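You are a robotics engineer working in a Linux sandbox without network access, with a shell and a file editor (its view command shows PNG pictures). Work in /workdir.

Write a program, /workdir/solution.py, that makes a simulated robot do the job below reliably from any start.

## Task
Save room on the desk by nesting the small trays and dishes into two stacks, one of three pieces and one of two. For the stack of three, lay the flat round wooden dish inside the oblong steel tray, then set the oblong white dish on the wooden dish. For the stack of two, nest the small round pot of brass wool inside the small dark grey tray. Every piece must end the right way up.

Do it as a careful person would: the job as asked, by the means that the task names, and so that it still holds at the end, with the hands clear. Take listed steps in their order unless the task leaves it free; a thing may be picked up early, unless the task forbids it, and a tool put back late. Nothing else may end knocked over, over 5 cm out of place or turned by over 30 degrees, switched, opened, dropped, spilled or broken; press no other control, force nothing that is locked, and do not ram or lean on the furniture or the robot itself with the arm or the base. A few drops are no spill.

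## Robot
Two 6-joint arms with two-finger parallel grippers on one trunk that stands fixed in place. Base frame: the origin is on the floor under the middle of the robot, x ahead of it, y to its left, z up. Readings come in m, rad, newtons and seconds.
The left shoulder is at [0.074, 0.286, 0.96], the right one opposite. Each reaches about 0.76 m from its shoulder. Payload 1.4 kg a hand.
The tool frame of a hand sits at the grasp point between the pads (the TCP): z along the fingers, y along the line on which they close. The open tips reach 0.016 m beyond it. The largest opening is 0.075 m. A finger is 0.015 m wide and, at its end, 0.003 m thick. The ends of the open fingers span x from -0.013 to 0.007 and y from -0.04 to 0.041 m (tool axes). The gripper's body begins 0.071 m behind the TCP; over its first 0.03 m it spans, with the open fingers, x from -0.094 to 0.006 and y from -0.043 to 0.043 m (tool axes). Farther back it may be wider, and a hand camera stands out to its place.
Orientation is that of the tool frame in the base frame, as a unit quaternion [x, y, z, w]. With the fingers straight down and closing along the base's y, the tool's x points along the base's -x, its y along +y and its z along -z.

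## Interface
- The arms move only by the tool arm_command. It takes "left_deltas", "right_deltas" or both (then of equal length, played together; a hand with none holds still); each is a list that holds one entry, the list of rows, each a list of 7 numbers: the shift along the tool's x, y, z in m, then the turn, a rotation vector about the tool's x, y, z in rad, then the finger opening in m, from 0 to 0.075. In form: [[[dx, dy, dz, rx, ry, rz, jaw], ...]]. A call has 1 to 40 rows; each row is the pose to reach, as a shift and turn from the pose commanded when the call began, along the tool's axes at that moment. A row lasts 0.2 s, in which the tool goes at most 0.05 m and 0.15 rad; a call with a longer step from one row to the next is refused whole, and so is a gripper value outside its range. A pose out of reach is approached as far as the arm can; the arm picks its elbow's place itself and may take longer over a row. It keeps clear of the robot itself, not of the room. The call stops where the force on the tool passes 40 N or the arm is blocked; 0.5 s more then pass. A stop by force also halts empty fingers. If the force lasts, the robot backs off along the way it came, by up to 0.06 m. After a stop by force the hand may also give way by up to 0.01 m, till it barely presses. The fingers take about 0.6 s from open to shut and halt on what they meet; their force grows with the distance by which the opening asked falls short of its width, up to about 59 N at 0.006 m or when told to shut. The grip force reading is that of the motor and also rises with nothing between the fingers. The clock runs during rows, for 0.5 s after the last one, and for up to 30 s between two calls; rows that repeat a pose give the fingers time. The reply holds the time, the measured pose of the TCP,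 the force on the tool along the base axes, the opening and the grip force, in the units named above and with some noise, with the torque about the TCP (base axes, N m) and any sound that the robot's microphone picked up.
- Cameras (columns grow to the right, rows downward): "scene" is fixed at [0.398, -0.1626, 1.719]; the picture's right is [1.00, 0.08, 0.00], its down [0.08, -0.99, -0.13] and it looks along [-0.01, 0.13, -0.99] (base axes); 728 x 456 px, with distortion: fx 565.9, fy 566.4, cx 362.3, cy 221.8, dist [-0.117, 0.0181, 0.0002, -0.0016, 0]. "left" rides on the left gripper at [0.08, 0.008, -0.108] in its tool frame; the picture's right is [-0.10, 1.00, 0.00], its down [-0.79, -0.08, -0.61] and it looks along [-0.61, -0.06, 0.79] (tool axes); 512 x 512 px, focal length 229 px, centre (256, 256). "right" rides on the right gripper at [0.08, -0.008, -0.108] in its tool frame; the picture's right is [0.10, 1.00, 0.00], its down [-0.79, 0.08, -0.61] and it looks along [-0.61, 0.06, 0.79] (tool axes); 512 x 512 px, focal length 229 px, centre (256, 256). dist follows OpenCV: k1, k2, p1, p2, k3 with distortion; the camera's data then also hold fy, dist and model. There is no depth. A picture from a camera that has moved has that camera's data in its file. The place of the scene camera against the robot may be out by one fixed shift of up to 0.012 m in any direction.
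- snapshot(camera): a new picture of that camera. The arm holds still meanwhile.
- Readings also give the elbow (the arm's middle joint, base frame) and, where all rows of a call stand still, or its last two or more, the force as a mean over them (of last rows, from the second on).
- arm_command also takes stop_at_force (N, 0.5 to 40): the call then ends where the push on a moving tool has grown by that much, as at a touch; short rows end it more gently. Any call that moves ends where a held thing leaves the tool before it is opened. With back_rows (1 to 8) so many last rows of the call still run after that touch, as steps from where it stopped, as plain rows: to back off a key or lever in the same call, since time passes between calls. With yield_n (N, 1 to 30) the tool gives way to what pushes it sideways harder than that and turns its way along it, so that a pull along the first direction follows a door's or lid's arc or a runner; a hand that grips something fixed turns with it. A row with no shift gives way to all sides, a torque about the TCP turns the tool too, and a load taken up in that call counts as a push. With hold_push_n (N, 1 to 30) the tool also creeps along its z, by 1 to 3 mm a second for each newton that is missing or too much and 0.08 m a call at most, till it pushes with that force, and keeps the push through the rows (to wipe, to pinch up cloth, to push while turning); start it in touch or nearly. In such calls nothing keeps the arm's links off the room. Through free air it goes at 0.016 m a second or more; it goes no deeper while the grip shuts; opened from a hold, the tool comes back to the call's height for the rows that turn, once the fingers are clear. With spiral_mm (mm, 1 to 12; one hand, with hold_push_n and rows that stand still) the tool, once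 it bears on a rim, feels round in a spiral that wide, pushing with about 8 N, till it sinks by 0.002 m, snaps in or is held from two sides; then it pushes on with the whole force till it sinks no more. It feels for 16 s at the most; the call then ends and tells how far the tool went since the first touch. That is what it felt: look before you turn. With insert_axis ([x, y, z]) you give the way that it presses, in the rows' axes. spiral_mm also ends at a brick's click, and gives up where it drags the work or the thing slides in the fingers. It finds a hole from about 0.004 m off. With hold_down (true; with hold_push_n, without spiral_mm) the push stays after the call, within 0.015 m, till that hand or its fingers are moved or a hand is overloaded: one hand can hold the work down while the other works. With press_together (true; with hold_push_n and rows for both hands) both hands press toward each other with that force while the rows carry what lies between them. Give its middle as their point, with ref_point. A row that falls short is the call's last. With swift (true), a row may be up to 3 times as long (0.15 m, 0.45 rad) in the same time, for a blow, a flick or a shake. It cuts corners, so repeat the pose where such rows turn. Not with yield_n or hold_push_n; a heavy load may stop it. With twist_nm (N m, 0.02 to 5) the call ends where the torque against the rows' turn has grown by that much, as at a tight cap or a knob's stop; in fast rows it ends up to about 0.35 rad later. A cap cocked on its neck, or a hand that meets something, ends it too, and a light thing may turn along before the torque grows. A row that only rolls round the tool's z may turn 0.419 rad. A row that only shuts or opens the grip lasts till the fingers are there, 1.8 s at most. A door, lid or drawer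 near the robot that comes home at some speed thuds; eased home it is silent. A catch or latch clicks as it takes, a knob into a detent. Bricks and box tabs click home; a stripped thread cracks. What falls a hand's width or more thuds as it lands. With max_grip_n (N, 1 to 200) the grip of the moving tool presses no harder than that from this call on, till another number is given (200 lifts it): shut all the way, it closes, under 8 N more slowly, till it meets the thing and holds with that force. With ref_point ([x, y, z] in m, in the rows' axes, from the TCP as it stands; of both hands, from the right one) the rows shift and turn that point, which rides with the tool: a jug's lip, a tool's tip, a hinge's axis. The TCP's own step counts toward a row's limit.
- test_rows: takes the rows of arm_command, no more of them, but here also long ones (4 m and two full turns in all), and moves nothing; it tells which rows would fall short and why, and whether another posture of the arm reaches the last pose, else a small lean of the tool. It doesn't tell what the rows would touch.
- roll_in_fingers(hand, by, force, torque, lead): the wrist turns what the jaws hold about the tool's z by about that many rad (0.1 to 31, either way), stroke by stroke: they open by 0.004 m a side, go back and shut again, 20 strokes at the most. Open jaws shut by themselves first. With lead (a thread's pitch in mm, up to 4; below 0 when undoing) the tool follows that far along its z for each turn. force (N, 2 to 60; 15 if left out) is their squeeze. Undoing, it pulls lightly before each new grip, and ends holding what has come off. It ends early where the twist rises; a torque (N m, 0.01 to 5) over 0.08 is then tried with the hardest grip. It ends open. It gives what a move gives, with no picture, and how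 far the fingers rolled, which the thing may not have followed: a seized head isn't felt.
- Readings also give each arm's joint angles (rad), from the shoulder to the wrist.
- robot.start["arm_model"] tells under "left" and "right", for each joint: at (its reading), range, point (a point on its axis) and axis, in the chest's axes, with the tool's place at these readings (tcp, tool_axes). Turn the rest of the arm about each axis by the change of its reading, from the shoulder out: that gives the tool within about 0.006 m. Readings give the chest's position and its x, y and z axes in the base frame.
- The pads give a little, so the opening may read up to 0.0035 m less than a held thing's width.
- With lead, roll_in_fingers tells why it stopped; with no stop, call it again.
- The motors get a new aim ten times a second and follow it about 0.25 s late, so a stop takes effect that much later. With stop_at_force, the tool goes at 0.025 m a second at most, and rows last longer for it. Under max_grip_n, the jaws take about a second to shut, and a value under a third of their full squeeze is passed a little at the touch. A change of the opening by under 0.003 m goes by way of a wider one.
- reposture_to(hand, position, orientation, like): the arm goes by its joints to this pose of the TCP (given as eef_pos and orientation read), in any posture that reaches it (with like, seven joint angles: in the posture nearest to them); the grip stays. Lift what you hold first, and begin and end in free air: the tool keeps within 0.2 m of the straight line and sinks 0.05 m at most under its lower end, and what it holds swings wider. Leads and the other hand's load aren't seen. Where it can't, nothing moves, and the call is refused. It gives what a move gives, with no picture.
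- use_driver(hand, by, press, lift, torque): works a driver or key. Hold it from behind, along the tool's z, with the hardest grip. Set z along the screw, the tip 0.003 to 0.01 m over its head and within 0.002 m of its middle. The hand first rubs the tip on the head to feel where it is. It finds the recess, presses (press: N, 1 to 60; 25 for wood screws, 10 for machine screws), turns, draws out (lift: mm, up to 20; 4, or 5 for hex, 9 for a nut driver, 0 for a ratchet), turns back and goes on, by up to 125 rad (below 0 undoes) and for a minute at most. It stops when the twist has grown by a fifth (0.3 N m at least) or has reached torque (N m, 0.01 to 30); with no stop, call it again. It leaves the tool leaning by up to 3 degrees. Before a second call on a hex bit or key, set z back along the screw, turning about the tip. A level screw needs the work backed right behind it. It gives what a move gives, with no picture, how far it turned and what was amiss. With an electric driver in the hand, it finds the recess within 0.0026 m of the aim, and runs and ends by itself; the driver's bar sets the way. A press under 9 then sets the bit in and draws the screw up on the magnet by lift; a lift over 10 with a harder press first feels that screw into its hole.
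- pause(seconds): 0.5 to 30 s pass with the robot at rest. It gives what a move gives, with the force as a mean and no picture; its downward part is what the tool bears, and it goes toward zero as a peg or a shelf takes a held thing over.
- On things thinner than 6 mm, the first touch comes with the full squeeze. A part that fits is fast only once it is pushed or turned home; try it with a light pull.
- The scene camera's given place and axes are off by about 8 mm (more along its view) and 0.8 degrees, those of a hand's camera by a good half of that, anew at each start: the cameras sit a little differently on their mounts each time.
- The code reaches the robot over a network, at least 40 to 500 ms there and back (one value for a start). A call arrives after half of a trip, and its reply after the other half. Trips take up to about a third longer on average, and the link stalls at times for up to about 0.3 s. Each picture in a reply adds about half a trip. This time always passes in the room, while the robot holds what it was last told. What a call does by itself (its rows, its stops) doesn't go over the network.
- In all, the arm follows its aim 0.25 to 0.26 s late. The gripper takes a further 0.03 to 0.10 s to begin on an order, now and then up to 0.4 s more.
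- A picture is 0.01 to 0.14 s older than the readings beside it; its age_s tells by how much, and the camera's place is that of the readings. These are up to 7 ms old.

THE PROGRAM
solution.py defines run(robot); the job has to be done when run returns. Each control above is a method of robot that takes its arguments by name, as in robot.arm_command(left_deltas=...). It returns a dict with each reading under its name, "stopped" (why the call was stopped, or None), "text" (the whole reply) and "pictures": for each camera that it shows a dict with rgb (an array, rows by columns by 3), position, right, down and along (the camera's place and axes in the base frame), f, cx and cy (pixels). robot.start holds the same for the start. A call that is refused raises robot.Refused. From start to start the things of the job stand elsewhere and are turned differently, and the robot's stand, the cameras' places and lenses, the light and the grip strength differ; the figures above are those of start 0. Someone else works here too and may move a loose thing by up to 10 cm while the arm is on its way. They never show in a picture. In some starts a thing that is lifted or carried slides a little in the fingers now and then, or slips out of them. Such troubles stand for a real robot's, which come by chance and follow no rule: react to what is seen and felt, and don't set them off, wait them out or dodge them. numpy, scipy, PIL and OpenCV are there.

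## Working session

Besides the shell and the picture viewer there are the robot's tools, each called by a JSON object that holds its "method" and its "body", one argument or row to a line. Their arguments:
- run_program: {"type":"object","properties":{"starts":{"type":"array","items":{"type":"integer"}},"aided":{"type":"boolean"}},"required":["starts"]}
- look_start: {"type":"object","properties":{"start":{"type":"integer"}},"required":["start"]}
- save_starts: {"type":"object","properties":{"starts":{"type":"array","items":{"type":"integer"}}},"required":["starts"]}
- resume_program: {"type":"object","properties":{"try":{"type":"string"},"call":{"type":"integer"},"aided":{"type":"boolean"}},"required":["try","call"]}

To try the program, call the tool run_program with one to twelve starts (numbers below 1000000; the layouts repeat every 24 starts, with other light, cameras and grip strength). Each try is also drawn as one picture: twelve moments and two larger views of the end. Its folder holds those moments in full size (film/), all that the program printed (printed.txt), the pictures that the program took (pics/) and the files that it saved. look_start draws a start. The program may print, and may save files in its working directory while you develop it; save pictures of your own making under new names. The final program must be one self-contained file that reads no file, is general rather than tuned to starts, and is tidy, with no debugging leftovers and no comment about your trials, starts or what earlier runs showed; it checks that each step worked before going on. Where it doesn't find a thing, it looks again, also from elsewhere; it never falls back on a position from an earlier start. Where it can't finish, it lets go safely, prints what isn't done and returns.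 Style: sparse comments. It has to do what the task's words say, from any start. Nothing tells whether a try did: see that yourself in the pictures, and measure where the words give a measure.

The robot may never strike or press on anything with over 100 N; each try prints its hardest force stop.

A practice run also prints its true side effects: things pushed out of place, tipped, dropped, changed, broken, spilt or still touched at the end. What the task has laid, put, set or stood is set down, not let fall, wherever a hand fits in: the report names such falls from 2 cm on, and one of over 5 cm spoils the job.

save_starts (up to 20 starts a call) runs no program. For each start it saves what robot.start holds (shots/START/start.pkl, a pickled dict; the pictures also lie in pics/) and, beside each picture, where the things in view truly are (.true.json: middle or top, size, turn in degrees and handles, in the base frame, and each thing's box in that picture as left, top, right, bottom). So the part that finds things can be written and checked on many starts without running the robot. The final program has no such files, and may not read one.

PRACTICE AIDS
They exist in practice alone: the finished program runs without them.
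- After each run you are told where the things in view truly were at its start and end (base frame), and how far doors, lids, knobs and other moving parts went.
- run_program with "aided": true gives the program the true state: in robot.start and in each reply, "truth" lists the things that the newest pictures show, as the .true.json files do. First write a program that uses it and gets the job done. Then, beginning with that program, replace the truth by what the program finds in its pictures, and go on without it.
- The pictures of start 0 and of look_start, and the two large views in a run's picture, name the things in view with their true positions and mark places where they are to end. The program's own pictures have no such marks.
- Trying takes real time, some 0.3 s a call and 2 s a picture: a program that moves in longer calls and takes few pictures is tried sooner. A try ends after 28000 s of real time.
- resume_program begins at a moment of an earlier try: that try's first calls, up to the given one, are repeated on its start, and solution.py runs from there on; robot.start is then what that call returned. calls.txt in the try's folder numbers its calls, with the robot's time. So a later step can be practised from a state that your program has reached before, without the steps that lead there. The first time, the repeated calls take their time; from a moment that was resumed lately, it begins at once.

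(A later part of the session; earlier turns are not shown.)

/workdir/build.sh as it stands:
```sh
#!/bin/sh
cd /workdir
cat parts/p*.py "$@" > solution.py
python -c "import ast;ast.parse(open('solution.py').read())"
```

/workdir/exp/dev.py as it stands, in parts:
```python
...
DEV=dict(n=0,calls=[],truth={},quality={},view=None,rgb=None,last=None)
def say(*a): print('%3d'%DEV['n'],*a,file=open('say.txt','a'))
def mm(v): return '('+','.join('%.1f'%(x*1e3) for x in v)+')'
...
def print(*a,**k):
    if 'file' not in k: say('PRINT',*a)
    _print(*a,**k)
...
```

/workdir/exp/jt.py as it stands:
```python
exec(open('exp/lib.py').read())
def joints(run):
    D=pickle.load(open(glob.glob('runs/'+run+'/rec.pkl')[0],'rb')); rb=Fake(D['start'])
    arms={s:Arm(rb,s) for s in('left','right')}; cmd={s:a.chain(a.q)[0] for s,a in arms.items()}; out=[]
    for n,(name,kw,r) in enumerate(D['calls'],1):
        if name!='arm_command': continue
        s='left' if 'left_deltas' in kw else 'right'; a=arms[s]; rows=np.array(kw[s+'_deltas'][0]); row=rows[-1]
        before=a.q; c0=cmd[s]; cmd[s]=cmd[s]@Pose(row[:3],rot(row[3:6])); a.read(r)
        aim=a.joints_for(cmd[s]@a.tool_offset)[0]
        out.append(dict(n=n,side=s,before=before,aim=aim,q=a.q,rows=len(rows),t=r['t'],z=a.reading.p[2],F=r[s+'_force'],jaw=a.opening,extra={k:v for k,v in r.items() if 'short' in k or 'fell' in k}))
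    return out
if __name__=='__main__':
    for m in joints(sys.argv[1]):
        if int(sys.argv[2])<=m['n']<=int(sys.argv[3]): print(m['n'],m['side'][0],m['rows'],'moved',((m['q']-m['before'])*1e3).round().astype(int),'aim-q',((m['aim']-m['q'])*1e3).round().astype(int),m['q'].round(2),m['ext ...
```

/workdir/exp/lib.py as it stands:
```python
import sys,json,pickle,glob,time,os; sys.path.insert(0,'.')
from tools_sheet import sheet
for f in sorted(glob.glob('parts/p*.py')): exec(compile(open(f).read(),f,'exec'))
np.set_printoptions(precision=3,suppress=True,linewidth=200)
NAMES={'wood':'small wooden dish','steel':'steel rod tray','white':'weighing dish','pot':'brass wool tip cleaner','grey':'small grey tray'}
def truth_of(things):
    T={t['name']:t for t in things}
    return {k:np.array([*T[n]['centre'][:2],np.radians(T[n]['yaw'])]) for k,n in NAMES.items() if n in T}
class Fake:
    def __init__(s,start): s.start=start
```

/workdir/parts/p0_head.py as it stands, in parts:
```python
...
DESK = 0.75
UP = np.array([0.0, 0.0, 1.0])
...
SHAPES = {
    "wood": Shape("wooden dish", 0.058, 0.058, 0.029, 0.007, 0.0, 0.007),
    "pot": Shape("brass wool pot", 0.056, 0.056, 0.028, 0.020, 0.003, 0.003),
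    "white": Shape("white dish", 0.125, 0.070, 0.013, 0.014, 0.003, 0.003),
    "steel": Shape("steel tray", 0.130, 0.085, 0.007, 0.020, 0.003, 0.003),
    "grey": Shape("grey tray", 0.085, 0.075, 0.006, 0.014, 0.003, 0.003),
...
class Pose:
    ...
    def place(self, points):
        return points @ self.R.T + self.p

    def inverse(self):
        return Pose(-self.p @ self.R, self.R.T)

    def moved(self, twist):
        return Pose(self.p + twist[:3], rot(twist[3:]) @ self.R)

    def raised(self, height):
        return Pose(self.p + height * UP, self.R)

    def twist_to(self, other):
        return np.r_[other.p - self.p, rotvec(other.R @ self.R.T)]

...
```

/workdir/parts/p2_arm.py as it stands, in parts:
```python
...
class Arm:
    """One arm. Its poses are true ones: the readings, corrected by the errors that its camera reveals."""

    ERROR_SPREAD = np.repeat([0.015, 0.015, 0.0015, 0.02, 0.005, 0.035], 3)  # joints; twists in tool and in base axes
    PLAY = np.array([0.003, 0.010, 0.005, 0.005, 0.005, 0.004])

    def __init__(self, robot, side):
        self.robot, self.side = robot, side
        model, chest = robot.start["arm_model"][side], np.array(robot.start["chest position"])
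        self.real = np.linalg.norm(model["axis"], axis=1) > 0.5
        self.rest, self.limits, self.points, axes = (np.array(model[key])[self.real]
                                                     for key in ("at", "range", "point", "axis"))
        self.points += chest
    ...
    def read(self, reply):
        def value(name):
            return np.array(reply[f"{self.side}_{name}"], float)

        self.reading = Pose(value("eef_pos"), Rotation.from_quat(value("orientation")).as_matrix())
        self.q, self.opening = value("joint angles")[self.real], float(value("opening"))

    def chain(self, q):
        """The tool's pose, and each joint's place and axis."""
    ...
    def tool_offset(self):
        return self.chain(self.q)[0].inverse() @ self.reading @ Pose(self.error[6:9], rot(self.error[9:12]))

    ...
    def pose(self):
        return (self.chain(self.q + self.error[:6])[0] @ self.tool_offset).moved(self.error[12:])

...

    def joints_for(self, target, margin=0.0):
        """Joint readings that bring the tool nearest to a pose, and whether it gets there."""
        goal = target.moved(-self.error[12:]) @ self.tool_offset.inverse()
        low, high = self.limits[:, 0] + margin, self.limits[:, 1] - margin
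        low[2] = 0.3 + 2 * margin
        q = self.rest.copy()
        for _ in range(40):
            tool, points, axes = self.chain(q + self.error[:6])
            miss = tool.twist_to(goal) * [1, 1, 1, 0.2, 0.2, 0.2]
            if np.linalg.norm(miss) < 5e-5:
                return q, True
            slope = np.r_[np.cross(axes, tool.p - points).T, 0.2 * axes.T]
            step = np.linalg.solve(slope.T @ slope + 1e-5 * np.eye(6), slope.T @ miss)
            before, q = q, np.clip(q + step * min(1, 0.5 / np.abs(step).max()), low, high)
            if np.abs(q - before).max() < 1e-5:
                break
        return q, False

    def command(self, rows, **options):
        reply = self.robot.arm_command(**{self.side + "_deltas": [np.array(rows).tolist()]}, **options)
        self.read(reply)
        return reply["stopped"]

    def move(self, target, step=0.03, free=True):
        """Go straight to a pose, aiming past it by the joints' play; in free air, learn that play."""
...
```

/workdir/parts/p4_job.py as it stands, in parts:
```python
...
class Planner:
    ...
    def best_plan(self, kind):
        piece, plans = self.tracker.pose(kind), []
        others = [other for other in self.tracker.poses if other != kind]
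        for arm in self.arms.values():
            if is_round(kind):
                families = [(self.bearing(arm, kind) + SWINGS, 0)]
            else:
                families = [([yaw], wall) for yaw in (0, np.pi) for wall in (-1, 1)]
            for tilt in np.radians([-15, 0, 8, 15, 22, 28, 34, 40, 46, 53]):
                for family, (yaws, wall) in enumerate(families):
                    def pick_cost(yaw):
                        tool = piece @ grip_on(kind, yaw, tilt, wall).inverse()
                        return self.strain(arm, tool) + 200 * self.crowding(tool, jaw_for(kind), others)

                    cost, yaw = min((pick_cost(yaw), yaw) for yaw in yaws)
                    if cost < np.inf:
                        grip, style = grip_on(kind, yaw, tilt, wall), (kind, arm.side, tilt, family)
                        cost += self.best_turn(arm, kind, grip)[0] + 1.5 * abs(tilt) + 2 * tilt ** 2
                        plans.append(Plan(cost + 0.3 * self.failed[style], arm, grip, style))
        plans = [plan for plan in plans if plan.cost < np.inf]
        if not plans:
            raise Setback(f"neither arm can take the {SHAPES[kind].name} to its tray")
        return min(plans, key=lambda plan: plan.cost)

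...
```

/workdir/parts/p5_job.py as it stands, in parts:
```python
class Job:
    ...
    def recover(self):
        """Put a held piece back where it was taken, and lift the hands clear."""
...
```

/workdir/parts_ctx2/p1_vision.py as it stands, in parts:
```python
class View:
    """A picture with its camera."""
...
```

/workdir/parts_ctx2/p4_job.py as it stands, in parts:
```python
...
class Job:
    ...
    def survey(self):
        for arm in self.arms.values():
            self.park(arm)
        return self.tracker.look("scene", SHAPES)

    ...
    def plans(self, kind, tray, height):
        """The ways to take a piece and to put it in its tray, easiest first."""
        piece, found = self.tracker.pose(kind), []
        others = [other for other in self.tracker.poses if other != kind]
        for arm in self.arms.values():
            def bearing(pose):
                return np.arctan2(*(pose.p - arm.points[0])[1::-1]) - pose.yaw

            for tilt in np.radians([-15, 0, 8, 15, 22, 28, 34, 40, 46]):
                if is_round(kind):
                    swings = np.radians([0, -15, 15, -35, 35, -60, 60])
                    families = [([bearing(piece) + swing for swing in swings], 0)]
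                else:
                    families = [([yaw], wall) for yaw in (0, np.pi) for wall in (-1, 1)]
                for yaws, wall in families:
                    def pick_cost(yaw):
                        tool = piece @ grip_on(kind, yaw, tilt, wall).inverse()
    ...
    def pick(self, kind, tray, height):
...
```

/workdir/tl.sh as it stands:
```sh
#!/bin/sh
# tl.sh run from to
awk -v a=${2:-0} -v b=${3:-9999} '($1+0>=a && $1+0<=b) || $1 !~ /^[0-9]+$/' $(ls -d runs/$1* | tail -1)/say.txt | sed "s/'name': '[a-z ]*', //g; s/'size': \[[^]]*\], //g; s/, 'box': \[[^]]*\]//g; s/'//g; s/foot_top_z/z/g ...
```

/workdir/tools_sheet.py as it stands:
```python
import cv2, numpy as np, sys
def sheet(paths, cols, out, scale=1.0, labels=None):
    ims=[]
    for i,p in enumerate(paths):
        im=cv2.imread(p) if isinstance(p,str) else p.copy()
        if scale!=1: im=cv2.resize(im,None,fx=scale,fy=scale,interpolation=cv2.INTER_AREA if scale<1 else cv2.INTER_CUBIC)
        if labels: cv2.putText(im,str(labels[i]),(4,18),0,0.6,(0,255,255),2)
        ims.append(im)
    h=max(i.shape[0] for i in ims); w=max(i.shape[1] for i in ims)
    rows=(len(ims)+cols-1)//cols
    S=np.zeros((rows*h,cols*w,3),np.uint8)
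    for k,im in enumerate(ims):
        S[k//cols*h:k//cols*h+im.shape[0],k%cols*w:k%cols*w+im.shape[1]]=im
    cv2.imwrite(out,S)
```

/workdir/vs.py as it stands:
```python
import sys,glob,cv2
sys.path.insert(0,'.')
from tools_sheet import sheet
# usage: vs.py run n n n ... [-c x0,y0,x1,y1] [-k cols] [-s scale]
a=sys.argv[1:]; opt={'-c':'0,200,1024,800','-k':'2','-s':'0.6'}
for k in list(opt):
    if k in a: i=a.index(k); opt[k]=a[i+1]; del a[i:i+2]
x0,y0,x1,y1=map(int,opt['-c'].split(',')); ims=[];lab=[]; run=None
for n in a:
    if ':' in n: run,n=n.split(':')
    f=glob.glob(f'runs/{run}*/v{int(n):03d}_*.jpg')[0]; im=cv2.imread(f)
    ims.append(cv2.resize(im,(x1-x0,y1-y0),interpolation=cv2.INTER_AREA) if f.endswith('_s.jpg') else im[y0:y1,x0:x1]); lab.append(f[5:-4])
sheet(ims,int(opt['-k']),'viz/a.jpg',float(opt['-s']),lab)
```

```bash
cd /workdir; W=150 ./tl.sh 014_start6 | grep -n -A12 "PLAN pot" | head -30; W=170 ./tl.sh 014_start13 | grep -E "PLAN pot|PRINT|STOP|NOTE|look r" | cut -c1-150| tail -62 | head -44
```

```text
89: 80 PLAN pot right tilt 46 family 0 cost 2.60
90- 81   move r to (446.8,-49.7,150.5) err (-0.8,0.6,-3.2) (0.9,0.6,-0.1) F [-3.6, -2.0, 1.0] open 74.9 
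91- 82 look r pot q0.93 z-0.0 l0.0 e(-1.7,-2.5,-0.0) T0|white q0.99 z14.2 l5.4 e(-2.1,-2.6,-0.9)-0.1 T6|grey
92- 83   move r to (468.0,-36.0,91.2) err (-2.2,-0.8,-1.0) (-0.4,0.4,-0.0) F [-3.1, -2.7, 0.9] open 74.9 
93- 84 look r pot q0.95 z-0.0 l0.0 e(-1.7,-2.5,-0.0) T0|white q0.97 z14.2 l5.4 e(-2.1,-2.6,-0.8)-0.1 T6|grey
94- 85   move r to (481.5,-27.1,53.1) err (-1.3,-1.0,0.4) (-0.1,0.2,-0.2) F [-3.8, -2.9, 1.9] open 74.9 
95- 86 look r pot q0.77 z-0.0 l0.0 e(-1.7,-2.5,-0.0) T0
96- 87   move r to (486.1,-24.2,40.4) err (1.4,0.8,1.0) (-0.0,-0.3,0.0) F [0.8, 1.3, 0.2] open 74.9 
97- 88   move r to (492.1,-20.2,23.4) err (1.1,-0.2,1.1) (0.0,-0.4,0.0) F [-2.2, -0.8, 0.9] open 74.9 contact
98- 89 look r pot MISSING
99- 89 PRINT Setback: the brass wool pot is not in sight.
100- 90   move r to (493.2,-20.4,59.5) err (-1.5,-1.6,-3.8) (-0.2,0.4,-0.0) F [-0.2, -0.1, -2.3] open 74.9 
101- 91   move r to (476.6,-31.8,98.1) err (2.0,1.1,0.6) (0.1,-0.3,-0.1) F [4.2, 3.0, -1.5] open 74.9 
--
104: 93 PLAN pot right tilt 46 family 0 cost 2.83
105- 94   move r to (446.7,-49.5,150.5) err (-2.6,-2.4,-2.4) (0.1,0.5,-0.1) F [0.5, -0.2, 0.7] open 74.9 
106- 95 look r pot q0.95 z-0.0 l0.0 e(-1.7,-2.6,-0.0) T0|white q0.98 z14.1 l5.4 e(-2.1,-2.6,-0.9)-0.1 T6|grey
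107- 96   move r to (467.8,-35.9,91.2) err (0.9,2.1,-1.0) (-0.1,0.3,0.2) F [-3.9, -1.1, 1.7] open 74.9 
108- 97 look r pot q0.98 z-0.0 l0.0 e(-1.7,-2.6,-0.0) T0|white q0.98 z14.2 l5.4 e(-2.1,-2.6,-0.8)-0.1 T6|grey
109- 98   move r to (481.5,-27.1,53.1) err (-0.1,1.6,0.1) (0.1,0.0,-0.0) F [-2.7, -2.1, 1.7] open 74.9 
110- 99 look r pot q0.76 z-0.0 l0.0 e(-1.7,-2.6,-0.0) T0
111-100   move r to (486.0,-24.2,40.4) err (0.8,-0.5,0.6) (0.1,-0.1,-0.1) F [-2.9, -2.2, 1.0] open 74.9 
112-101   move r to (492.0,-20.3,23.4) err (-0.3,0.1,0.6) (0.1,-0.1,-0.0) F [-3.2, -2.8, 1.3] open 74.9 contact
113-102 look r pot MISSING
114-102 PRINT Setback: the brass wool pot is not in sight.
115-103   move r to (491.8,-20.2,59.0) err (-3.2,-1.6,-8.7) (-0.4,0.6,0.1) F [4.1, 2.1, -4.2] open 74.9 
116-104   move r to (473.7,-31.5,92.9) err (0.9,0.2,0.4) (-0.3,0.1,0.0) F [3.0, 1.2, -0.3] open 74.9 
--
119:106 PLAN pot right tilt 46 family 0 cost 3.13
120-107   move r to (446.7,-49.6,150.5) err (-1.4,-0.0,-3.3) (0.0,0.6,-0.0) F [-0.6, -1.3, 2.1] open 74.9 
 13 look r wood q0.77 z0.0 l0.0 e(-1.8,3.5,0.5) T0|grey
 15 look r wood q0.73 z0.0 l0.0 e(-1.5,3.1,0.5) T0|grey
 17 look r wood q0.77 z-0.0 l0.0 e(-1.2,2.9,0.5) T0|grey
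 21 look r wood q0.77 z-0.0 l0.0 e(-1.0,2.9,0.5) T0
 24 look r wood q0.65 z32.2 l1.7 e(-1.2,2.5,-1.3) T2 grip(1.5,-0.3,18.7)|grey
 26 look r wood q0.77 z45.7 l1.2 e(2.3,2.3,0.2) T3 grip(1.0,-0.2,19.1)|steel q0.87 z-0.0 l0.0 e(2.5,1.6,-0.0)-0.3 T0
 28 look r wood q0.79 z33.7 l0.5 e(3.0,1.7,0.2) T2 grip(0.6,-1.2,19.4)|steel q0.83 z-0.0 l0.0 e(2.4,1.7,-0.0)-0.3 T0
 31 look r wood q0.79 z22.4 l0.1 e(4.3,1.6,-0.1) T3 grip(0.4,-1.7,19.5)|steel q0.90 z-0.0 l0.0 e(2.3,1.7,-0.0)-0.3 T0
 35 look r wood q0.68 z6.6 l1.6 e(3.6,1.6,0.1) T4 grip(0.3,-1.7,19.5)|steel q0.93 z-0.0 l0.0 e(1.3,1.7,-0.0)-0.3 T0
 40 look r wood q0.63 z2.4 l2.1 e(5.3,0.9,-1.1) T0|steel q0.87 z-0.0 l0.0 e(2.1,-1.3,-0.0)0.5 T0|grey
 42 look r wood q0.75 z3.9 l2.4 e(4.8,0.3,0.4) T0|steel q0.82 z-0.0 l0.0 e(2.6,-0.8,-0.0)0.5 T0
 79 PLAN pot right tilt 34 family 0 cost 1.91
 81 look r pot q0.93 z0.0 l0.0 e(4.7,1.5,0.0) T0|white q0.92 z14.6 l5.6 e(4.3,1.9,0.5)0.1 T6|grey
 83 look r pot q0.87 z0.1 l0.0 e(4.7,1.6,0.1) T0|white q0.90 z14.2 l5.7 e(4.3,1.9,0.2)0.1 T6|grey
 85 look r pot q0.73 z0.1 l0.0 e(4.7,1.6,0.1) T0|grey
 88 look r pot q0.65 z0.1 l0.0 e(4.7,1.6,0.1) T0
 91 look r pot q0.74 z33.9 l1.1 e(4.8,-0.0,1.9) T1 grip(9.1,-0.3,22.6)
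 91 PRINT Setback: the grey tray is out of reach with this grip.
 99 PLAN pot right tilt 40 family 0 cost 2.03
101 look r pot q0.93 z1.5 l0.9 e(3.7,1.1,1.5) T0|white q0.90 z14.0 l5.8 e(4.6,1.8,-0.0)0.2 T6|grey
103 look r pot q0.88 z1.2 l0.8 e(3.8,1.1,1.2) T0|white q0.95 z13.9 l5.7 e(4.6,1.8,-0.1)0.1 T6|grey
105 look r pot q0.75 z1.1 l0.8 e(3.9,1.1,1.1) T0
108 look r pot q0.69 z1.0 l0.8 e(3.9,1.1,1.0) T0
111 look r pot MISSING
111 PRINT Setback: the brass wool pot does not sit in the fingers as it should.
119 PLAN pot right tilt 34 family 0 cost 2.31
121 look r pot q0.95 z1.9 l1.0 e(4.2,0.4,1.9) T0|white q0.90 z14.0 l5.8 e(4.6,1.8,-0.1)0.2 T6|grey
123 look r pot q0.92 z1.7 l0.9 e(4.2,0.5,1.7) T0|white q0.85 z13.9 l5.8 e(4.6,1.8,-0.1)0.2 T6|grey
125 look r pot q0.78 z1.3 l0.9 e(4.5,0.6,1.3) T0|grey
130 look r pot q0.77 z1.2 l0.9 e(4.5,0.6,1.2) T0
133 look r pot q0.85 z39.0 l1.4 e(4.1,-1.4,3.0) T0 grip(6.1,-1.0,23.9)
135 look r pot q0.88 z13.7 l2.8 e(-13.4,-9.2,-21.4) T0 grip(6.2,0.2,23.9)|grey MISSING
136 PRINT Setback: the grey tray is not in sight.
144 PLAN pot right tilt 40 family 0 cost 2.33
146 look r pot q0.95 z1.9 l0.9 e(3.8,0.8,1.9) T0|white q0.91 z13.8 l5.8 e(4.6,1.9,-0.2)0.1 T6|grey
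148 look r pot q0.97 z1.4 l0.7 e(4.0,0.8,1.4) T0|white q0.95 z13.8 l5.7 e(4.5,1.9,-0.3)0.1 T6|grey
150 look r pot q0.72 z1.1 l0.6 e(4.2,0.9,1.1) T0|grey
153 look r pot q0.61 z1.0 l0.7 e(4.2,1.0,1.0) T0
156 look r pot q0.78 z37.9 l1.7 e(3.4,0.5,2.9) T0 grip(9.6,-0.2,22.3)
158 look r pot MISSING|grey q0.93 z0.0 l0.0 e(4.2,1.3,0.0)0.2 T0
158 PRINT Setback: the brass wool pot does not sit in the fingers as it should.
167 PLAN pot right tilt 46 family 0 cost 2.51
169 look r pot q0.90 z1.7 l0.7 e(3.1,0.6,1.7) T0|white q0.89 z13.7 l5.8 e(4.4,2.0,-0.3)0.1 T6|grey
171 look r pot q0.91 z0.9 l0.6 e(3.4,0.8,0.9) T0|grey
```

```bash
cd /workdir; python vs.py 014_start6:86 89 014_start13:88 108 111 135 158 -c 112,150,912,800 -k 4 -s 0.6; W=150 ./tl.sh 014_start13 133 136;  W=150 ./tl.sh 014_start13 171 200
```

```text
133 look r pot q0.85 z39.0 l1.4 e(4.1,-1.4,3.0) T0 grip(6.1,-1.0,23.9)
134   move r to (612.7,-50.7,56.4) err (-6.3,-2.9,-18.9) (-1.3,2.2,0.3) F [7.1, 3.0, -0.4] open 53.6 
135 look r pot q0.88 z13.7 l2.8 e(-13.4,-9.2,-21.4) T0 grip(6.2,0.2,23.9)|grey MISSING
136 look s white q0.95 z13.9 l5.7 e(4.6,1.8,-0.2)0.1 T6|grey MISSING
136 PRINT Setback: the grey tray is not in sight.
171 look r pot q0.91 z0.9 l0.6 e(3.4,0.8,0.9) T0|grey
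172   move r to (479.0,-68.7,54.1) err (-2.5,1.2,0.7) (0.3,0.1,-0.2) F [-3.2, -3.1, 1.3] open 74.8 
173 look r pot q0.75 z0.9 l0.6 e(3.5,0.8,0.9) T0
174   move r to (483.7,-66.0,41.3) err (-2.2,0.8,-1.1) (0.1,0.3,0.0) F [-2.3, -1.4, 1.2] open 74.8 
175   move r to (483.7,-66.0,41.3) err (-1.5,1.0,-0.4) (-0.1,-0.2,-0.1) F [-0.3, -1.1, -0.3] open 74.8 
176   move r to (490.0,-62.5,24.3) err (-1.9,-0.4,-0.8) (-0.1,0.1,0.1) F [-3.7, -1.3, 1.3] open 74.8 contact
177 look r pot MISSING
177 PRINT Setback: the brass wool pot is not in sight.
178   move r to (488.1,-62.9,58.5) err (2.0,2.2,1.4) (0.1,-0.2,0.2) F [1.8, 0.1, -2.1] open 74.8 
179   move r to (474.4,-69.6,102.2) err (0.3,0.4,-1.6) (0.1,-0.2,0.1) F [5.0, 2.1, -2.3] open 74.8 
180   move r to (300.0,-450.0,230.0) err (-1.8,-4.6,-3.9) (0.8,0.9,1.7) F [-5.9, 2.1, -2.2] open 74.8 
181 look s pot q1.00 z0.9 l0.6 e(3.5,0.7,0.9) T0|white q0.98 z13.7 l5.8 e(4.4,2.0,-0.4)0.1 T6|steel MISSING|grey q0.99 z0.0 l0.0 e(3.8,1.2,0.0)0.2 T0
181 PLAN pot right tilt 34 family 0 cost 2.63
182   move r to (455.3,-82.5,162.7) err (9.2,-5.6,-3.7) (-0.9,-0.0,-1.5) F [-6.7, -4.1, -1.5] open 74.8 
183 look r pot q0.90 z0.9 l0.6 e(3.6,0.8,0.9) T0|white q0.94 z13.7 l5.8 e(4.4,2.0,-0.3)0.1 T6|grey
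184   move r to (472.4,-72.7,98.7) err (12.2,0.1,6.3) (-0.9,-1.4,-0.1) F [1.0, 0.3, 1.0] open 74.8 
185 look r pot q0.88 z1.1 l0.6 e(3.5,0.8,1.1) T0|white q0.91 z13.7 l5.8 e(4.4,2.0,-0.4)0.1 T6|grey
186   move r to (483.3,-66.4,57.7) err (-5.3,4.1,-4.2) (0.2,0.2,0.6) F [-0.4, -0.9, 2.4] open 74.8 
187 look r pot q0.78 z1.0 l0.6 e(3.6,0.8,1.0) T0|grey
188   move r to (486.9,-64.3,44.0) err (-4.9,-0.4,-3.8) (-0.4,0.6,0.0) F [-4.4, -2.5, 1.7] open 74.8 
189   move r to (486.9,-64.3,44.0) err (-2.5,1.1,-2.2) (0.2,0.1,0.2) F [-2.3, -1.8, -1.2] open 74.8 
190   move r to (486.9,-64.3,44.0) err (-1.4,0.6,-1.1) (-0.1,0.1,0.2) F [0.6, 2.3, -0.5] open 74.8 
191   move r to (491.8,-61.6,25.7) err (-0.6,1.0,2.6) (0.3,-0.5,-0.1) F [-1.4, -0.7, 1.0] open 74.8 contact
192   move r to (491.8,-61.6,23.1) err (-1.7,1.5,4.0) (0.2,-0.2,0.3) F [-2.7, -1.7, 1.5] open 74.8 contact
193   move r to (491.8,-61.6,21.6) err (0.8,0.1,4.8) (0.2,-0.6,-0.1) F [-3.9, -1.9, 0.5] open 74.8 contact
194 look r pot q0.70 z1.0 l0.6 e(3.6,0.8,1.0) T0
195   jaw r 0.0 -> 53.4 59.3 F [-4.2, -1.8, 1.6] z 26.8
196   move r to (491.5,-60.1,59.1) err (-4.5,-2.8,-7.6) (-0.5,1.0,0.0) F [-1.0, -0.7, -2.6] open 44.2 
196 PRINT Setback: the brass wool pot slipped out.
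197   jaw r 52.2 -> 52.2 0.0 F [0.6, -0.4, -1.6] z 54.3
198   move r to (488.5,-62.1,89.3) err (0.4,-0.1,0.9) (0.2,-0.2,0.0) F [-1.6, 0.5, -2.2] open 52.2 
199   move r to (476.7,-69.0,135.9) err (2.4,0.4,-0.5) (0.1,0.0,0.0) F [0.1, -0.2, -1.8] open 75.0 
200   move r to (300.0,-450.0,230.0) err (-8.9,-4.3,-1.5) (-0.2,0.6,0.7) F [-3.2, 2.5, -1.5] open 75.0 
```

View /workdir/viz/a.jpg

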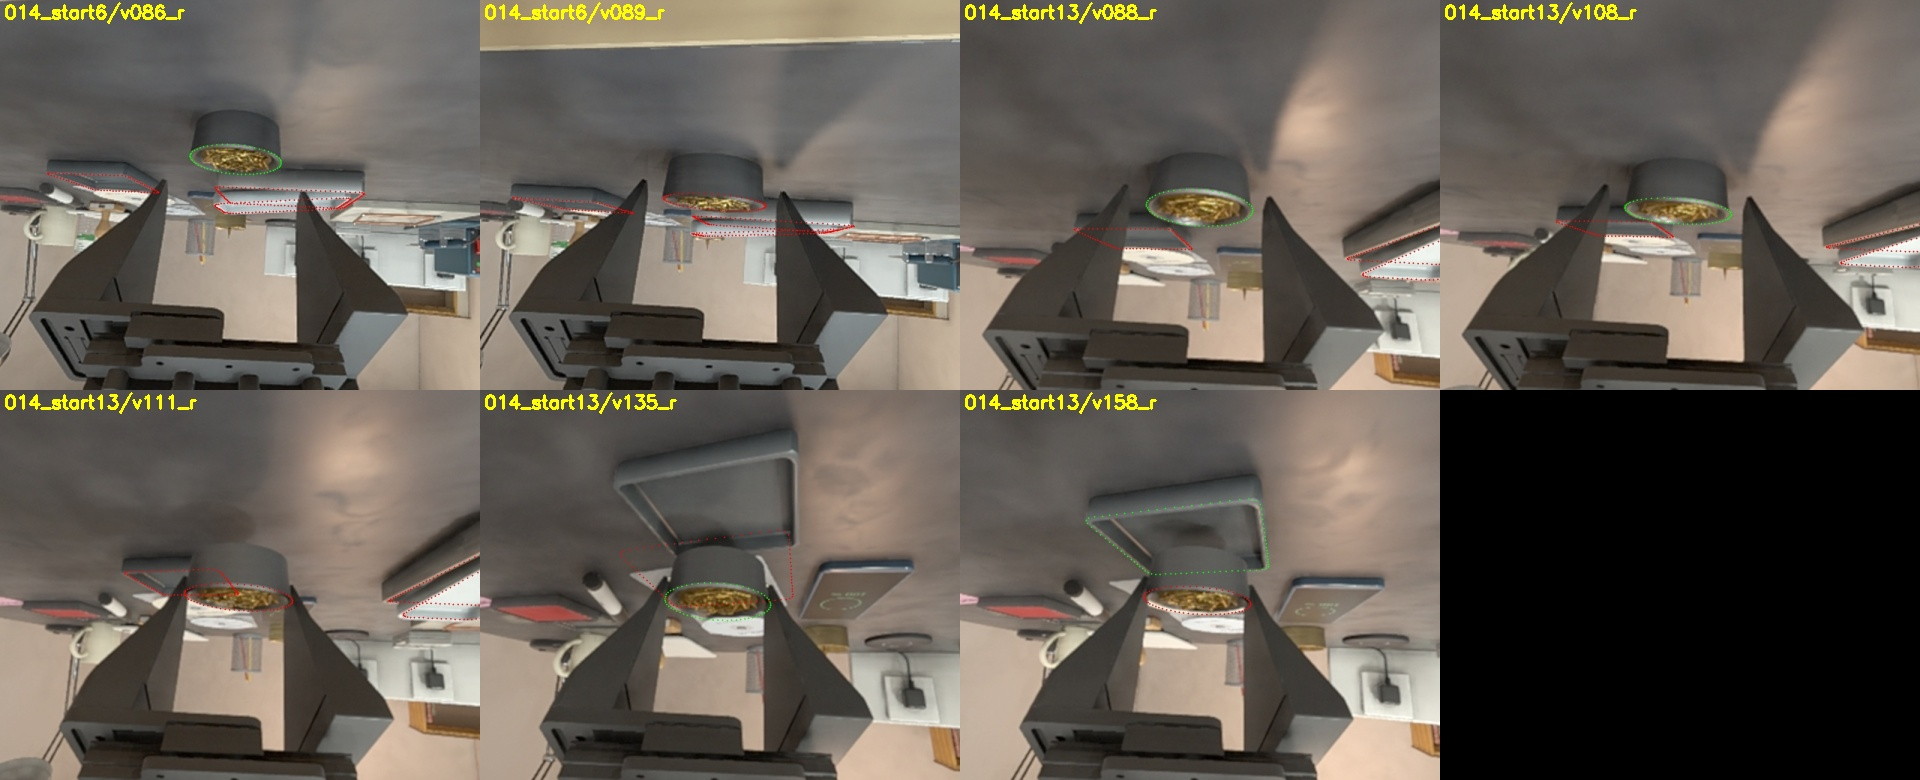

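```bash
cd /workdir; python exp/jt.py 014_start13 130 143; python exp/jt.py 014_start13 156 160; cat > exp/nm.py <<'E'
exec(open('exp/lib.py').read())
for run in sorted(glob.glob('runs/'+sys.argv[1]+'*/rec.pkl')):
    D=pickle.load(open(run,'rb')); rb=Fake(D['start'])
    arms={s:Arm(rb,s) for s in('left','right')}; out=[]
    for n,(name,kw,r) in enumerate(D['calls'],1):
        if name=='arm_command':
            for s,a in arms.items(): a.read(r)
        elif name=='snapshot' and kw['camera']!='scene':
            a=arms[kw['camera']]; v=View(r['pictures'][a.side]); t=(a.reading@a.nominal_mount).twist_to(v.pose)
            if np.linalg.norm(t[:3])>0.0015: out.append('%d q3=%.2f %s'%(n,a.q[2],(t[:3]*1e3).round(1)))
    print(run[5:-8],out)
E
python exp/nm.py 014
```

```text
131 r 2 moved [ 0  1 -2  0  2  0] aim-q [ 4 12 -8 -4  0  3] [0.5  0.76 1.71 0.14 1.58 0.  ] 
132 r 5 moved [  0 -80 -26 103   0   0] aim-q [  0 -16 -10  -3   0   2] [0.5  0.68 1.69 0.24 1.58 0.  ] 
134 r 6 moved [  -73   637 -1143   574    -5   -12] aim-q [ -7 -32  44 -46  -6  -4] [ 0.42  1.31  0.55  0.82  1.57 -0.01] 
137 r 3 moved [ -3 -19 -60  54  -2  -1] aim-q [ -5 -22  30 -27  -5  -4] [ 0.42  1.3   0.48  0.87  1.57 -0.01] 
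138 r 6 moved [  75 -637 1238 -679    9   13] aim-q [  1  -1 -20  15  -2   4] [0.5  0.66 1.72 0.19 1.58 0.  ] 
139 r 7 moved [  5 105 -28 -33   0   7] aim-q [  3  10  -6 -14  -3   1] [0.5  0.76 1.7  0.16 1.58 0.01] 
140 r 2 moved [ 0  3 -4  0  0  0] aim-q [  3   7  -2 -14  -3   1] [0.5  0.77 1.69 0.16 1.58 0.01] 
141 r 5 moved [  0 -75 -61 129   0  -1] aim-q [  0 -15  -1  -1  -3   4] [0.5  0.69 1.63 0.29 1.58 0.01] 
142 r 3 moved [  -4 -131    4  112    0    0] aim-q [-2 -5 -9 13 -5 -2] [0.5  0.56 1.63 0.4  1.58 0.01] 
143 r 11 moved [-1010  -289   -79   990    29  -245] aim-q [-5  2  2 -5  5 -6] [-0.51  0.27  1.56  1.39  1.61 -0.24] 
157 r 6 moved [ -68  470 -861  424   14   -2] aim-q [-5  9  0 -9  2  0] [0.44 1.12 0.94 0.48 1.6  0.  ] 
159 r 3 moved [  2   2 -12  23   0   2] aim-q [ -2 -29  -6 -10   1   1] [0.44 1.12 0.92 0.5  1.6  0.  ] 
160 r 6 moved [  58 -486  876 -447  -16   -7] aim-q [  7 -19   7 -18  -2   2] [ 0.5   0.64  1.8   0.05  1.58 -0.  ] 
014_start0 []
014_start13 ['158 q3=0.94 [-0.9 -0.7 -1.4]']
014_start3 []
014_start6 ['76 q3=0.38 [-0.8  1.5 -9.5]', '78 q3=1.04 [-1.2  1.8 -3.7]', '89 q3=1.94 [-1.4 -0.1 -0.6]', '97 q3=2.01 [-1.1 -0.3 -1. ]', '125 q3=2.12 [-1.2 -0.6 -0.8]', '136 q3=2.05 [-1.1 -0.7 -0.8]', '156 q3=2.05 [-1.3 -0.6 -0.9]', '162 q3=2.05 [-1.4 -0.1 -0.8]']
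```

```bash
cd /workdir; cat > exp/t6.py <<'E'
exec(open('exp/lib.py').read())
D=pickle.load(open('runs/014_start13/rec.pkl','rb')); rb=Fake(D['start']); a=Arm(rb,'right')
for L in D['looks']:
    x=L['arms']['right']
    if L['camera']!='right': continue
    a.error,a.q,a.reading=x['error'],x['q'],Pose(*x['reading'])
    T={k:t for t in D['calls'][L['n']-1][2]['truth'] for k,n in NAMES.items() if t['name']==n}
    off=a.chain(a.q)[0].twist_to(a.reading); s=''
    if x['held'] and x['held'] in T: s='true-read %s'%((np.array(T[x['held']]['centre'])-(a.reading@Pose(*x['grip'])).place(UP*SHAPES[x['held']].height/2))*1e3).round(1)
    if x['held'] or L['n'] in(130,): print(L['n'],a.q.round(2),(a.error[:6]*1e3).round(),'read-chain',(off[:3]*1e3).round(1),'est-read',((a.pose.p-a.reading.p)*1e3).round(1),s)
for n in (134,135): 
    r=D['calls'][n-1][2]; print(r.get('t'),r.get('right_eef_pos'),[t for t in r['truth'] if 'brass' in t['name']], {k:v for k,v in r['pictures'].get('right',{}).items() if k in('position','age_s')})
E
python exp/t6.py | cut -c1-330
```

```text
24 [ 0.15  1.13  0.85  0.74  1.59 -0.01] [ 1. -3. -2. -6. -6.  0.] read-chain [ 0.   0.4 -0.3] est-read [-4.3  2.7  5.1] true-read [-1.2 -1.   5.7]
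26 [0.83 0.97 1.11 0.59 1.68 0.24] [ 1. -3. -2. -6. -6.  0.] read-chain [-0.3 -0.6 -0.4] est-read [-6.6  3.1  4.1] true-read [-2.9  6.9  5.3]
28 [0.82 0.97 1.16 0.55 1.67 0.25] [ -5.  -2.  -7. -13.  -6.   0.] read-chain [-0.6 -0.3 -0.4] est-read [-1.4  8.   5.1] true-read [-4.6  8.   5.3]
31 [0.82 0.98 1.19 0.51 1.65 0.24] [ -5.  -2.  -7. -13.  -7.   1.] read-chain [-0.1 -0.3 -0.2] est-read [-2.9  9.5  5.1] true-read [-6.1  8.3  5.6]
35 [0.82 1.01 1.22 0.44 1.66 0.24] [ -6.  -2.  -7. -13.  -8.   1.] read-chain [ 0.  -0.4 -0.1] est-read [-2.6  9.4  5.2] true-read [-5.6  8.8  6.4]
91 [ 0.5   0.7   1.65  0.26  1.6  -0.01] [ -8.   1. -12. -21. -16.   1.] read-chain [-0.5 -0.2 -0.4] est-read [3.5 4.2 7.1] true-read [-0.5  3.9  6.8]
111 [0.49 0.66 1.79 0.05 1.58 0.  ] [ -9.   2. -12. -21. -17.   1.] read-chain [-0.2  0.4 -0.1] est-read [3.3 3.3 9.2] true-read [-1.8  5.   7.9]
130 [0.5  0.76 1.72 0.14 1.58 0.  ] [ -9.   1. -12. -21. -17.   0.] read-chain [-0.1  0.3  0. ] est-read [3.6 4.7 7.8] 
133 [0.5  0.68 1.69 0.24 1.58 0.  ] [ -9.   2. -12. -21. -16.   0.] read-chain [-0.2 -0.3  0.2] est-read [3.2 4.3 8. ] true-read [-0.7  6.   6.4]
135 [ 0.42  1.31  0.55  0.82  1.57 -0.01] [ -9.   2. -12. -21. -16.   0.] read-chain [-0.3 -0.5 -0.9] est-read [2.6 2.2 7.7] true-read [16.1 12.9 29.3]
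156 [0.5  0.65 1.8  0.05 1.58 0.  ] [ -9.   2. -11. -22. -17.   0.] read-chain [-0.5  0.3 -0.3] est-read [2.6 3.1 9.5] true-read [-0.9  3.5  7.9]
158 [0.44 1.12 0.94 0.48 1.6  0.  ] [ -9.   2. -11. -22. -17.   0.] read-chain [-0.9 -0.  -0.3] est-read [2.3 1.3 9.5] true-read [-1.7  3.   5.1]
216 [ 0.5   0.64  1.83  0.06  1.57 -0.01] [ -8.   4.  -9. -25. -15.  -1.] read-chain [-0.1 -0.6 -0.6] est-read [ 2.6  7.6 10.4] true-read [0.4 8.9 7.7]
218 [ 0.4   1.    1.19  0.26  1.55 -0.03] [ -8.   4.  -9. -25. -15.  -1.] read-chain [-0.6  0.3 -0.4] est-read [ 2.4  5.7 10.8] true-read [0.5 2.5 9.8]
181.3 [0.6038, -0.0558, 0.7798] [{'name': 'brass wool tip cleaner', 'centre': [0.627, -0.041, 0.797], 'size': [0.056, 0.055, 0.02], 'yaw': -23.0, 'tilt': 1, 'foot_top_z': [0.786, 0.807]}] {}
None None [{'name': 'brass wool tip cleaner', 'centre': [0.626, -0.041, 0.795], 'size': [0.056, 0.055, 0.02], 'yaw': -23.0, 'tilt': 0, 'foot_top_z': [0.784, 0.805]}] {'position': array([ 0.499, -0.112,  0.84 ]), 'age_s': 0.115}
```

```bash
cd /workdir; python exp/jt.py 014_start6 50 80; W=190 ./tl.sh 014_start6 40 80 | grep -v "look s"
```

```text
51 l 3 moved [ -14   82   68 -147   -7  -15] aim-q [-5  9  6 -5 -1 -7] [0.35 0.59 1.74 0.71 1.8  0.93] 
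53 l 3 moved [  0  34  17 -50   2   3] aim-q [-1  8  6 -2  6  2] [0.35 0.63 1.75 0.66 1.8  0.94] 
54 l 4 moved [ -6  40  19 -63   0  -3] aim-q [ -3  12   2  -1   6 -12] [0.35 0.67 1.77 0.6  1.8  0.93] 
56 l 2 moved [ 0  1  0  0  2 -5] aim-q [-3 11  2 -1  4 -7] [0.35 0.67 1.77 0.6  1.8  0.93] 
57 l 4 moved [  0 -55 -36 110   0  -2] aim-q [ -2 -14  -7   4   1  -1] [0.35 0.61 1.74 0.71 1.8  0.93] 
59 l 15 moved [  234   336  -641    82  -280 -1121] aim-q [ 4  8 -2 -2 -6 -7] [ 0.58  0.95  1.1   0.79  1.52 -0.19] 
61 l 5 moved [-139  140 -269  146  -45 -138] aim-q [  0  21 -23  10  -4  -1] [ 0.44  1.09  0.83  0.94  1.48 -0.33] 
63 l 2 moved [  3  28 -26  -5  -3   7] aim-q [ 3  9  1 -9 -5  7] [ 0.44  1.12  0.8   0.93  1.48 -0.32] 
64 l 2 moved [-2 -3 11 -3  0  4] aim-q [  2 -12  14 -11   3   5] [ 0.44  1.11  0.81  0.93  1.48 -0.32] 
66 l 4 moved [  4  -6  55 -49   5   5] aim-q [ 4  4 -4 -3  7  2] [ 0.45  1.11  0.87  0.88  1.48 -0.32] 
68 l 2 moved [ -5 -31  82 -68 -12 -14] aim-q [ -1  -9  10  -8 -13  -2] [ 0.44  1.08  0.95  0.81  1.47 -0.33] 
70 l 2 moved [ 1  2 -3  2  1  0] aim-q [ -2 -11  13 -10 -14  -2] [ 0.44  1.08  0.95  0.81  1.47 -0.33] 
71 l 4 moved [  2 -30 -66 104  -1   0] aim-q [  0 -14 -15  11   2   2] [ 0.44  1.05  0.88  0.92  1.47 -0.33] 
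72 l 3 moved [ -5 -65 -70 138  -2  -2] aim-q [ -2 -19   1   1   0  -6] [ 0.44  0.98  0.81  1.05  1.47 -0.33] 
73 l 2 moved [ 3 -1  3 -3  3  0] aim-q [-2 -3  1  0 -1  0] [ 0.44  0.98  0.81  1.05  1.47 -0.33] 
75 l 3 moved [ -97  239 -433  242  -24  -87] aim-q [  0 -36  53 -41 -10  -8] [ 0.35  1.22  0.38  1.29  1.45 -0.42] 
77 l 5 moved [ 188 -405  660 -384   40  171] aim-q [  1  36 -21  22   8   1] [ 0.53  0.82  1.04  0.91  1.49 -0.25] 
79 l 13 moved [-935 -627  489  555  169  152] aim-q [ -2  10 -17  12   4  -7] [-0.4   0.19  1.53  1.46  1.66 -0.1 ] 
 40   move r to (539.4,79.2,95.5) err (-0.1,0.2,-0.6) (0.0,0.0,-0.0) F [2.0, 2.0, 1.4] open 74.9 
 41 look r wood q0.75 z4.1 l1.4 e(-2.9,-2.1,0.6) T0|steel q0.85 z-0.0 l0.0 e(-5.3,-3.9,-0.0)0.2 T0
 42   move r to (507.5,117.7,97.3) err (-3.0,0.9,-2.5) (-0.2,0.4,0.3) F [-2.4, -2.9, -0.1] open 74.9 
 43 look r wood q0.72 z4.3 l1.3 e(-3.1,-2.3,0.8) T0|white|steel q0.89 z-0.0 l0.0 e(-5.2,-3.8,-0.0)0.2 T0
 43 SEATED wood (2.4,-2.4,4.3) (-1.3,-0.4)  true (-2.8,0.0,3.5) tilt 0
 44   move r to (300.0,-450.0,230.0) err (-4.2,0.9,2.5) (-0.3,-0.6,0.0) F [-3.9, 3.7, -3.0] open 74.9 
 46 PLAN white left tilt 15 family 0 cost 0.72
 47   move l to (402.5,154.5,171.0) err (-1.2,0.0,-5.1) (0.1,0.6,0.1) F [-4.2, 2.3, -1.4] open 75.0 
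 48 look l wood q0.73 z5.3 l2.1 e(-1.6,-2.2,1.8) T0|pot|white q0.94 z0.1 l0.0 e(-2.7,-1.7,0.1)0.2 T0|steel
 49   move l to (412.6,160.2,102.2) err (2.8,-0.7,2.9) (-0.1,-0.4,-0.1) F [-0.1, -0.5, 1.9] open 75.0 
 50 look l wood q0.77 z5.4 l2.1 e(-1.5,-2.3,1.9) T0|white q0.96 z0.1 l0.0 e(-2.6,-1.9,0.1)0.1 T0|steel
 51   move l to (417.4,163.3,58.0) err (0.9,-0.5,1.6) (-0.3,-0.2,-0.3) F [2.0, -2.4, 1.2] open 30.0 
 52 look l wood q0.58 z5.6 l2.0 e(-1.5,-2.4,2.1) T0|white q0.93 z0.1 l0.0 e(-2.5,-1.9,0.1)0.1 T0|steel
 53   move l to (419.1,164.4,43.3) err (0.5,-0.2,-0.2) (-0.2,0.1,0.1) F [0.1, -0.2, 1.3] open 30.0 
 54   move l to (421.2,165.9,23.6) err (0.1,-0.1,0.8) (-0.1,-0.1,0.2) F [-0.6, -1.1, 2.3] open 30.0 contact
 55 look l wood q0.60 z5.8 l2.3 e(-1.6,-2.4,2.3) T0|white q0.86 z0.1 l0.0 e(-2.4,-1.9,0.1)0.1 T0|steel
 56   jaw l 0.0 -> 1.9 51.2 F [-2.1, -0.7, 2.8] z 24.4
 57   move l to (421.1,166.2,57.4) err (-3.0,1.0,-4.5) (0.3,0.9,-0.0) F [-0.5, 0.5, -2.0] open 1.9 
 58 look l wood q0.48 z5.9 l2.3 e(-1.6,-2.5,2.4) T0|white q0.85 z28.9 l0.7 e(-1.6,-2.3,0.9)-0.9 T1 grip(3.2,33.3,23.9)|steel
 59   move l to (481.5,12.1,63.0) err (1.0,1.8,1.2) (0.2,0.1,0.1) F [-4.6, 3.4, -0.4] open 1.9 
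 60 look l wood q0.68 z5.8 l2.3 e(-1.6,-2.5,2.3) T0|white q0.75 z39.0 l6.6 e(-4.8,-0.2,1.0)-0.9 T5 grip(6.5,33.2,23.7)|steel q0.96 z-0.1 l0.1 e(-2.3,-2.5,-0.1)-0.1 T0
 60 SEATED wood (2.4,-0.4,5.8) (-2.3,0.0)  true (-2.8,0.0,3.5) tilt 0
 61   move l to (536.3,63.5,62.0) err (0.7,3.4,1.6) (0.0,-0.3,0.1) F [-8.2, 3.3, -0.4] open 1.9 
 62 look l pot|white q0.82 z38.8 l6.1 e(-4.9,0.1,-0.2)-0.4 T5 grip(6.5,33.1,23.8)|steel q0.95 z-0.1 l0.1 e(-2.4,-2.7,-0.1)-0.1 T0
 63   move l to (536.3,63.3,54.9) err (1.9,-1.4,1.5) (-0.1,-0.3,-0.2) F [0.0, 0.1, 1.0] open 1.9 
 64   move l to (536.3,63.3,54.9) err (0.5,0.2,-0.1) (-0.0,0.1,0.0) F [4.5, -2.0, 0.0] open 1.9 
 65 look l pot|white q0.84 z29.7 l5.9 e(-4.6,0.1,0.7)-1.1 T5 grip(6.6,33.1,23.9)|steel q0.90 z-0.1 l0.1 e(-2.4,-2.7,-0.1)-0.1 T0
 66   move l to (536.3,63.1,44.7) err (-1.2,0.3,-1.0) (0.0,0.1,0.0) F [3.1, -0.3, 0.4] open 1.9 contact
 67 look l pot|white q0.90 z18.9 l4.9 e(-1.9,-3.0,-0.2)-0.3 T5 grip(3.9,33.5,25.4)|steel q0.87 z-0.1 l0.1 e(-2.4,-2.7,-0.1)-0.1 T0
 68   move l to (533.4,65.8,38.5) err (0.7,1.0,0.4) (0.2,-0.2,0.3) F [7.0, -3.1, -0.4] open 1.9 contact
 69 look l pot|white q0.77 z14.3 l6.2 e(-2.4,-2.3,0.2)0.1 T6 grip(3.7,33.3,25.6)|steel q0.80 z-0.1 l0.1 e(-2.3,-2.8,-0.1)-0.1 T0
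 69 SEATED white (-6.0,-0.4,14.3) (6.2,0.7) yaw 0.1 true (5.7,-0.0,14.0) tilt 6
 70   jaw l 9.9 -> 9.7 0.0 F [-0.5, -0.3, -1.0] z 39.1
 71   move l to (533.5,64.8,74.1) err (-1.7,-0.0,-4.4) (0.0,0.3,-0.1) F [0.6, 0.0, -1.5] open 9.7 
 72   move l to (525.5,70.8,118.1) err (-0.4,-0.1,-0.6) (0.2,0.2,0.1) F [-0.4, -0.2, -1.2] open 74.6 
 73   move l to (525.1,70.8,117.5) err (-0.4,-1.2,0.2) (0.1,-0.1,0.0) F [7.1, -2.9, 0.4] open 74.6 
 74 look l pot|white q0.96 z14.5 l5.5 e(-2.2,-2.7,-0.5)-0.0 T6|steel MISSING|grey
 75   move l to (560.2,106.4,117.7) err (-3.4,3.7,-9.0) (0.9,1.8,0.3) F [7.1, -2.4, 0.1] open 74.6 
 76 look l white MISSING|steel MISSING
 77   move l to (490.0,35.2,117.2) err (3.2,-4.9,21.6) (-2.6,-3.4,-0.6) F [-9.0, 6.1, -1.2] open 74.6 
 78 look l white MISSING|steel MISSING
 78 SEATED white (-6.4,-0.2,14.5) (5.5,0.6) yaw 0.0 true (5.7,-0.0,15.0) tilt 6
 79   move l to (300.0,420.0,250.0) err (-3.7,-2.8,3.5) (1.9,1.4,1.0) F [-3.7, -1.3, -2.0] open 74.6 
 80 PLAN pot right tilt 46 family 0 cost 2.60
```

```bash
cd /workdir; python - <<'E'
def sub(f,a,b,n=1):
    s=open(f).read(); assert s.count(a)>=1,(f,a); open(f,'w').write(s.replace(a,b,n))
a='parts/p2_arm.py'
s=open(a).read()
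i=s.index('    def joints_for(self'); j=s.index('    def command(self')
s=s[:i]+'''    def joints_for(self, target, margin=0.0):
        """Joint readings that bring the tool nearest to a pose, and whether it gets there."""
        goal = target.moved(-self.error[12:]) @ self.tool_offset.inverse()
        low, high = self.limits[:, 0] + margin, self.limits[:, 1] - margin
        low[2] = self.STRAIGHTEST + 2 * margin
        q = self.rest.copy()
        for _ in range(40):
            tool, points, axes = self.chain(q + self.error[:6])
            miss = tool.twist_to(goal) * [1, 1, 1, 0.1, 0.1, 0.1]
            if np.linalg.norm(miss) < 5e-5:
                return q, True
            slope = np.r_[np.cross(axes, tool.p - points).T, 0.1 * axes.T]
            for _ in range(2):
                step = np.linalg.solve(slope.T @ slope + 1e-5 * np.eye(6), slope.T @ miss)
                slope = slope * ~((q <= low) & (step < 0) | (q >= high) & (step > 0))
            before, q = q, np.clip(q + step * 0.5 / max(np.abs(step).max(), 0.5), low, high)
            if np.abs(q - before).max() < 1e-4:
                break
        return q, False

'''+s[j:]
s=s.replace("    PLAY = np.array","    STRAIGHTEST = 0.3\n    PLAY = np.array")
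open(a,'w').write(s)
sub('parts/p4_job.py',"[-15, 0, 8, 15, 22, 28, 34, 40, 46, 53]","[-15, 0, 8, 15, 22, 28, 34, 40, 46]")
E
cat > exp/x2.py <<'E'


def run(robot):
    job = Job(robot); job.survey()
    arm = job.pick("pot")
    arm.move(arm.pose.raised(0.01))
    home = arm.pose; grip = arm.grip
    def report(tag):
        for wait in (0, 1.0, 3.0):
            r = robot.pause(seconds=wait) if wait else DEV['last']
            arm.read(r); t = [t for t in r['truth'] if 'brass' in t['name']][0]
            say('REP', tag, wait, 't', r['t'], arm.q.round(3), 'aim-q', ((arm.aim - arm.q) * 1e3).round().astype(int), 'true-read', mm(np.array(t['centre']) - (arm.reading @ grip).place(UP * 0.01)), t['tilt'], 'read', mm(arm.reading.p - UP * DESK))
    report('home')
    out = np.r_[(home.p - arm.points[0])[:2], 0]; out /= np.linalg.norm(out)
    def at(q3):
        for d in np.arange(0, 0.2, 0.0005):
            p = Pose(home.p + d * out, home.R)
            if arm.joints_for(p)[0][2] <= q3: return p
    for q3, step in ((0.6, 0.03), (0.6, 0.01), (0.9, 0.03), (0.4, 0.03), (0.4, 0.008), (0.75, 0.045)):
        arm.sag[:] = 0; arm.play = arm.PLAY.copy()
        arm.move(at(q3), step=step); report('out %.2f %.3f' % (q3, step))
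        arm.sag[:] = 0; arm.play = arm.PLAY.copy()
        arm.move(home, step=step); report('back')
    job.recover()
E
./build.sh exp/x2.py exp/dev.py
```

```text
(no output)
```

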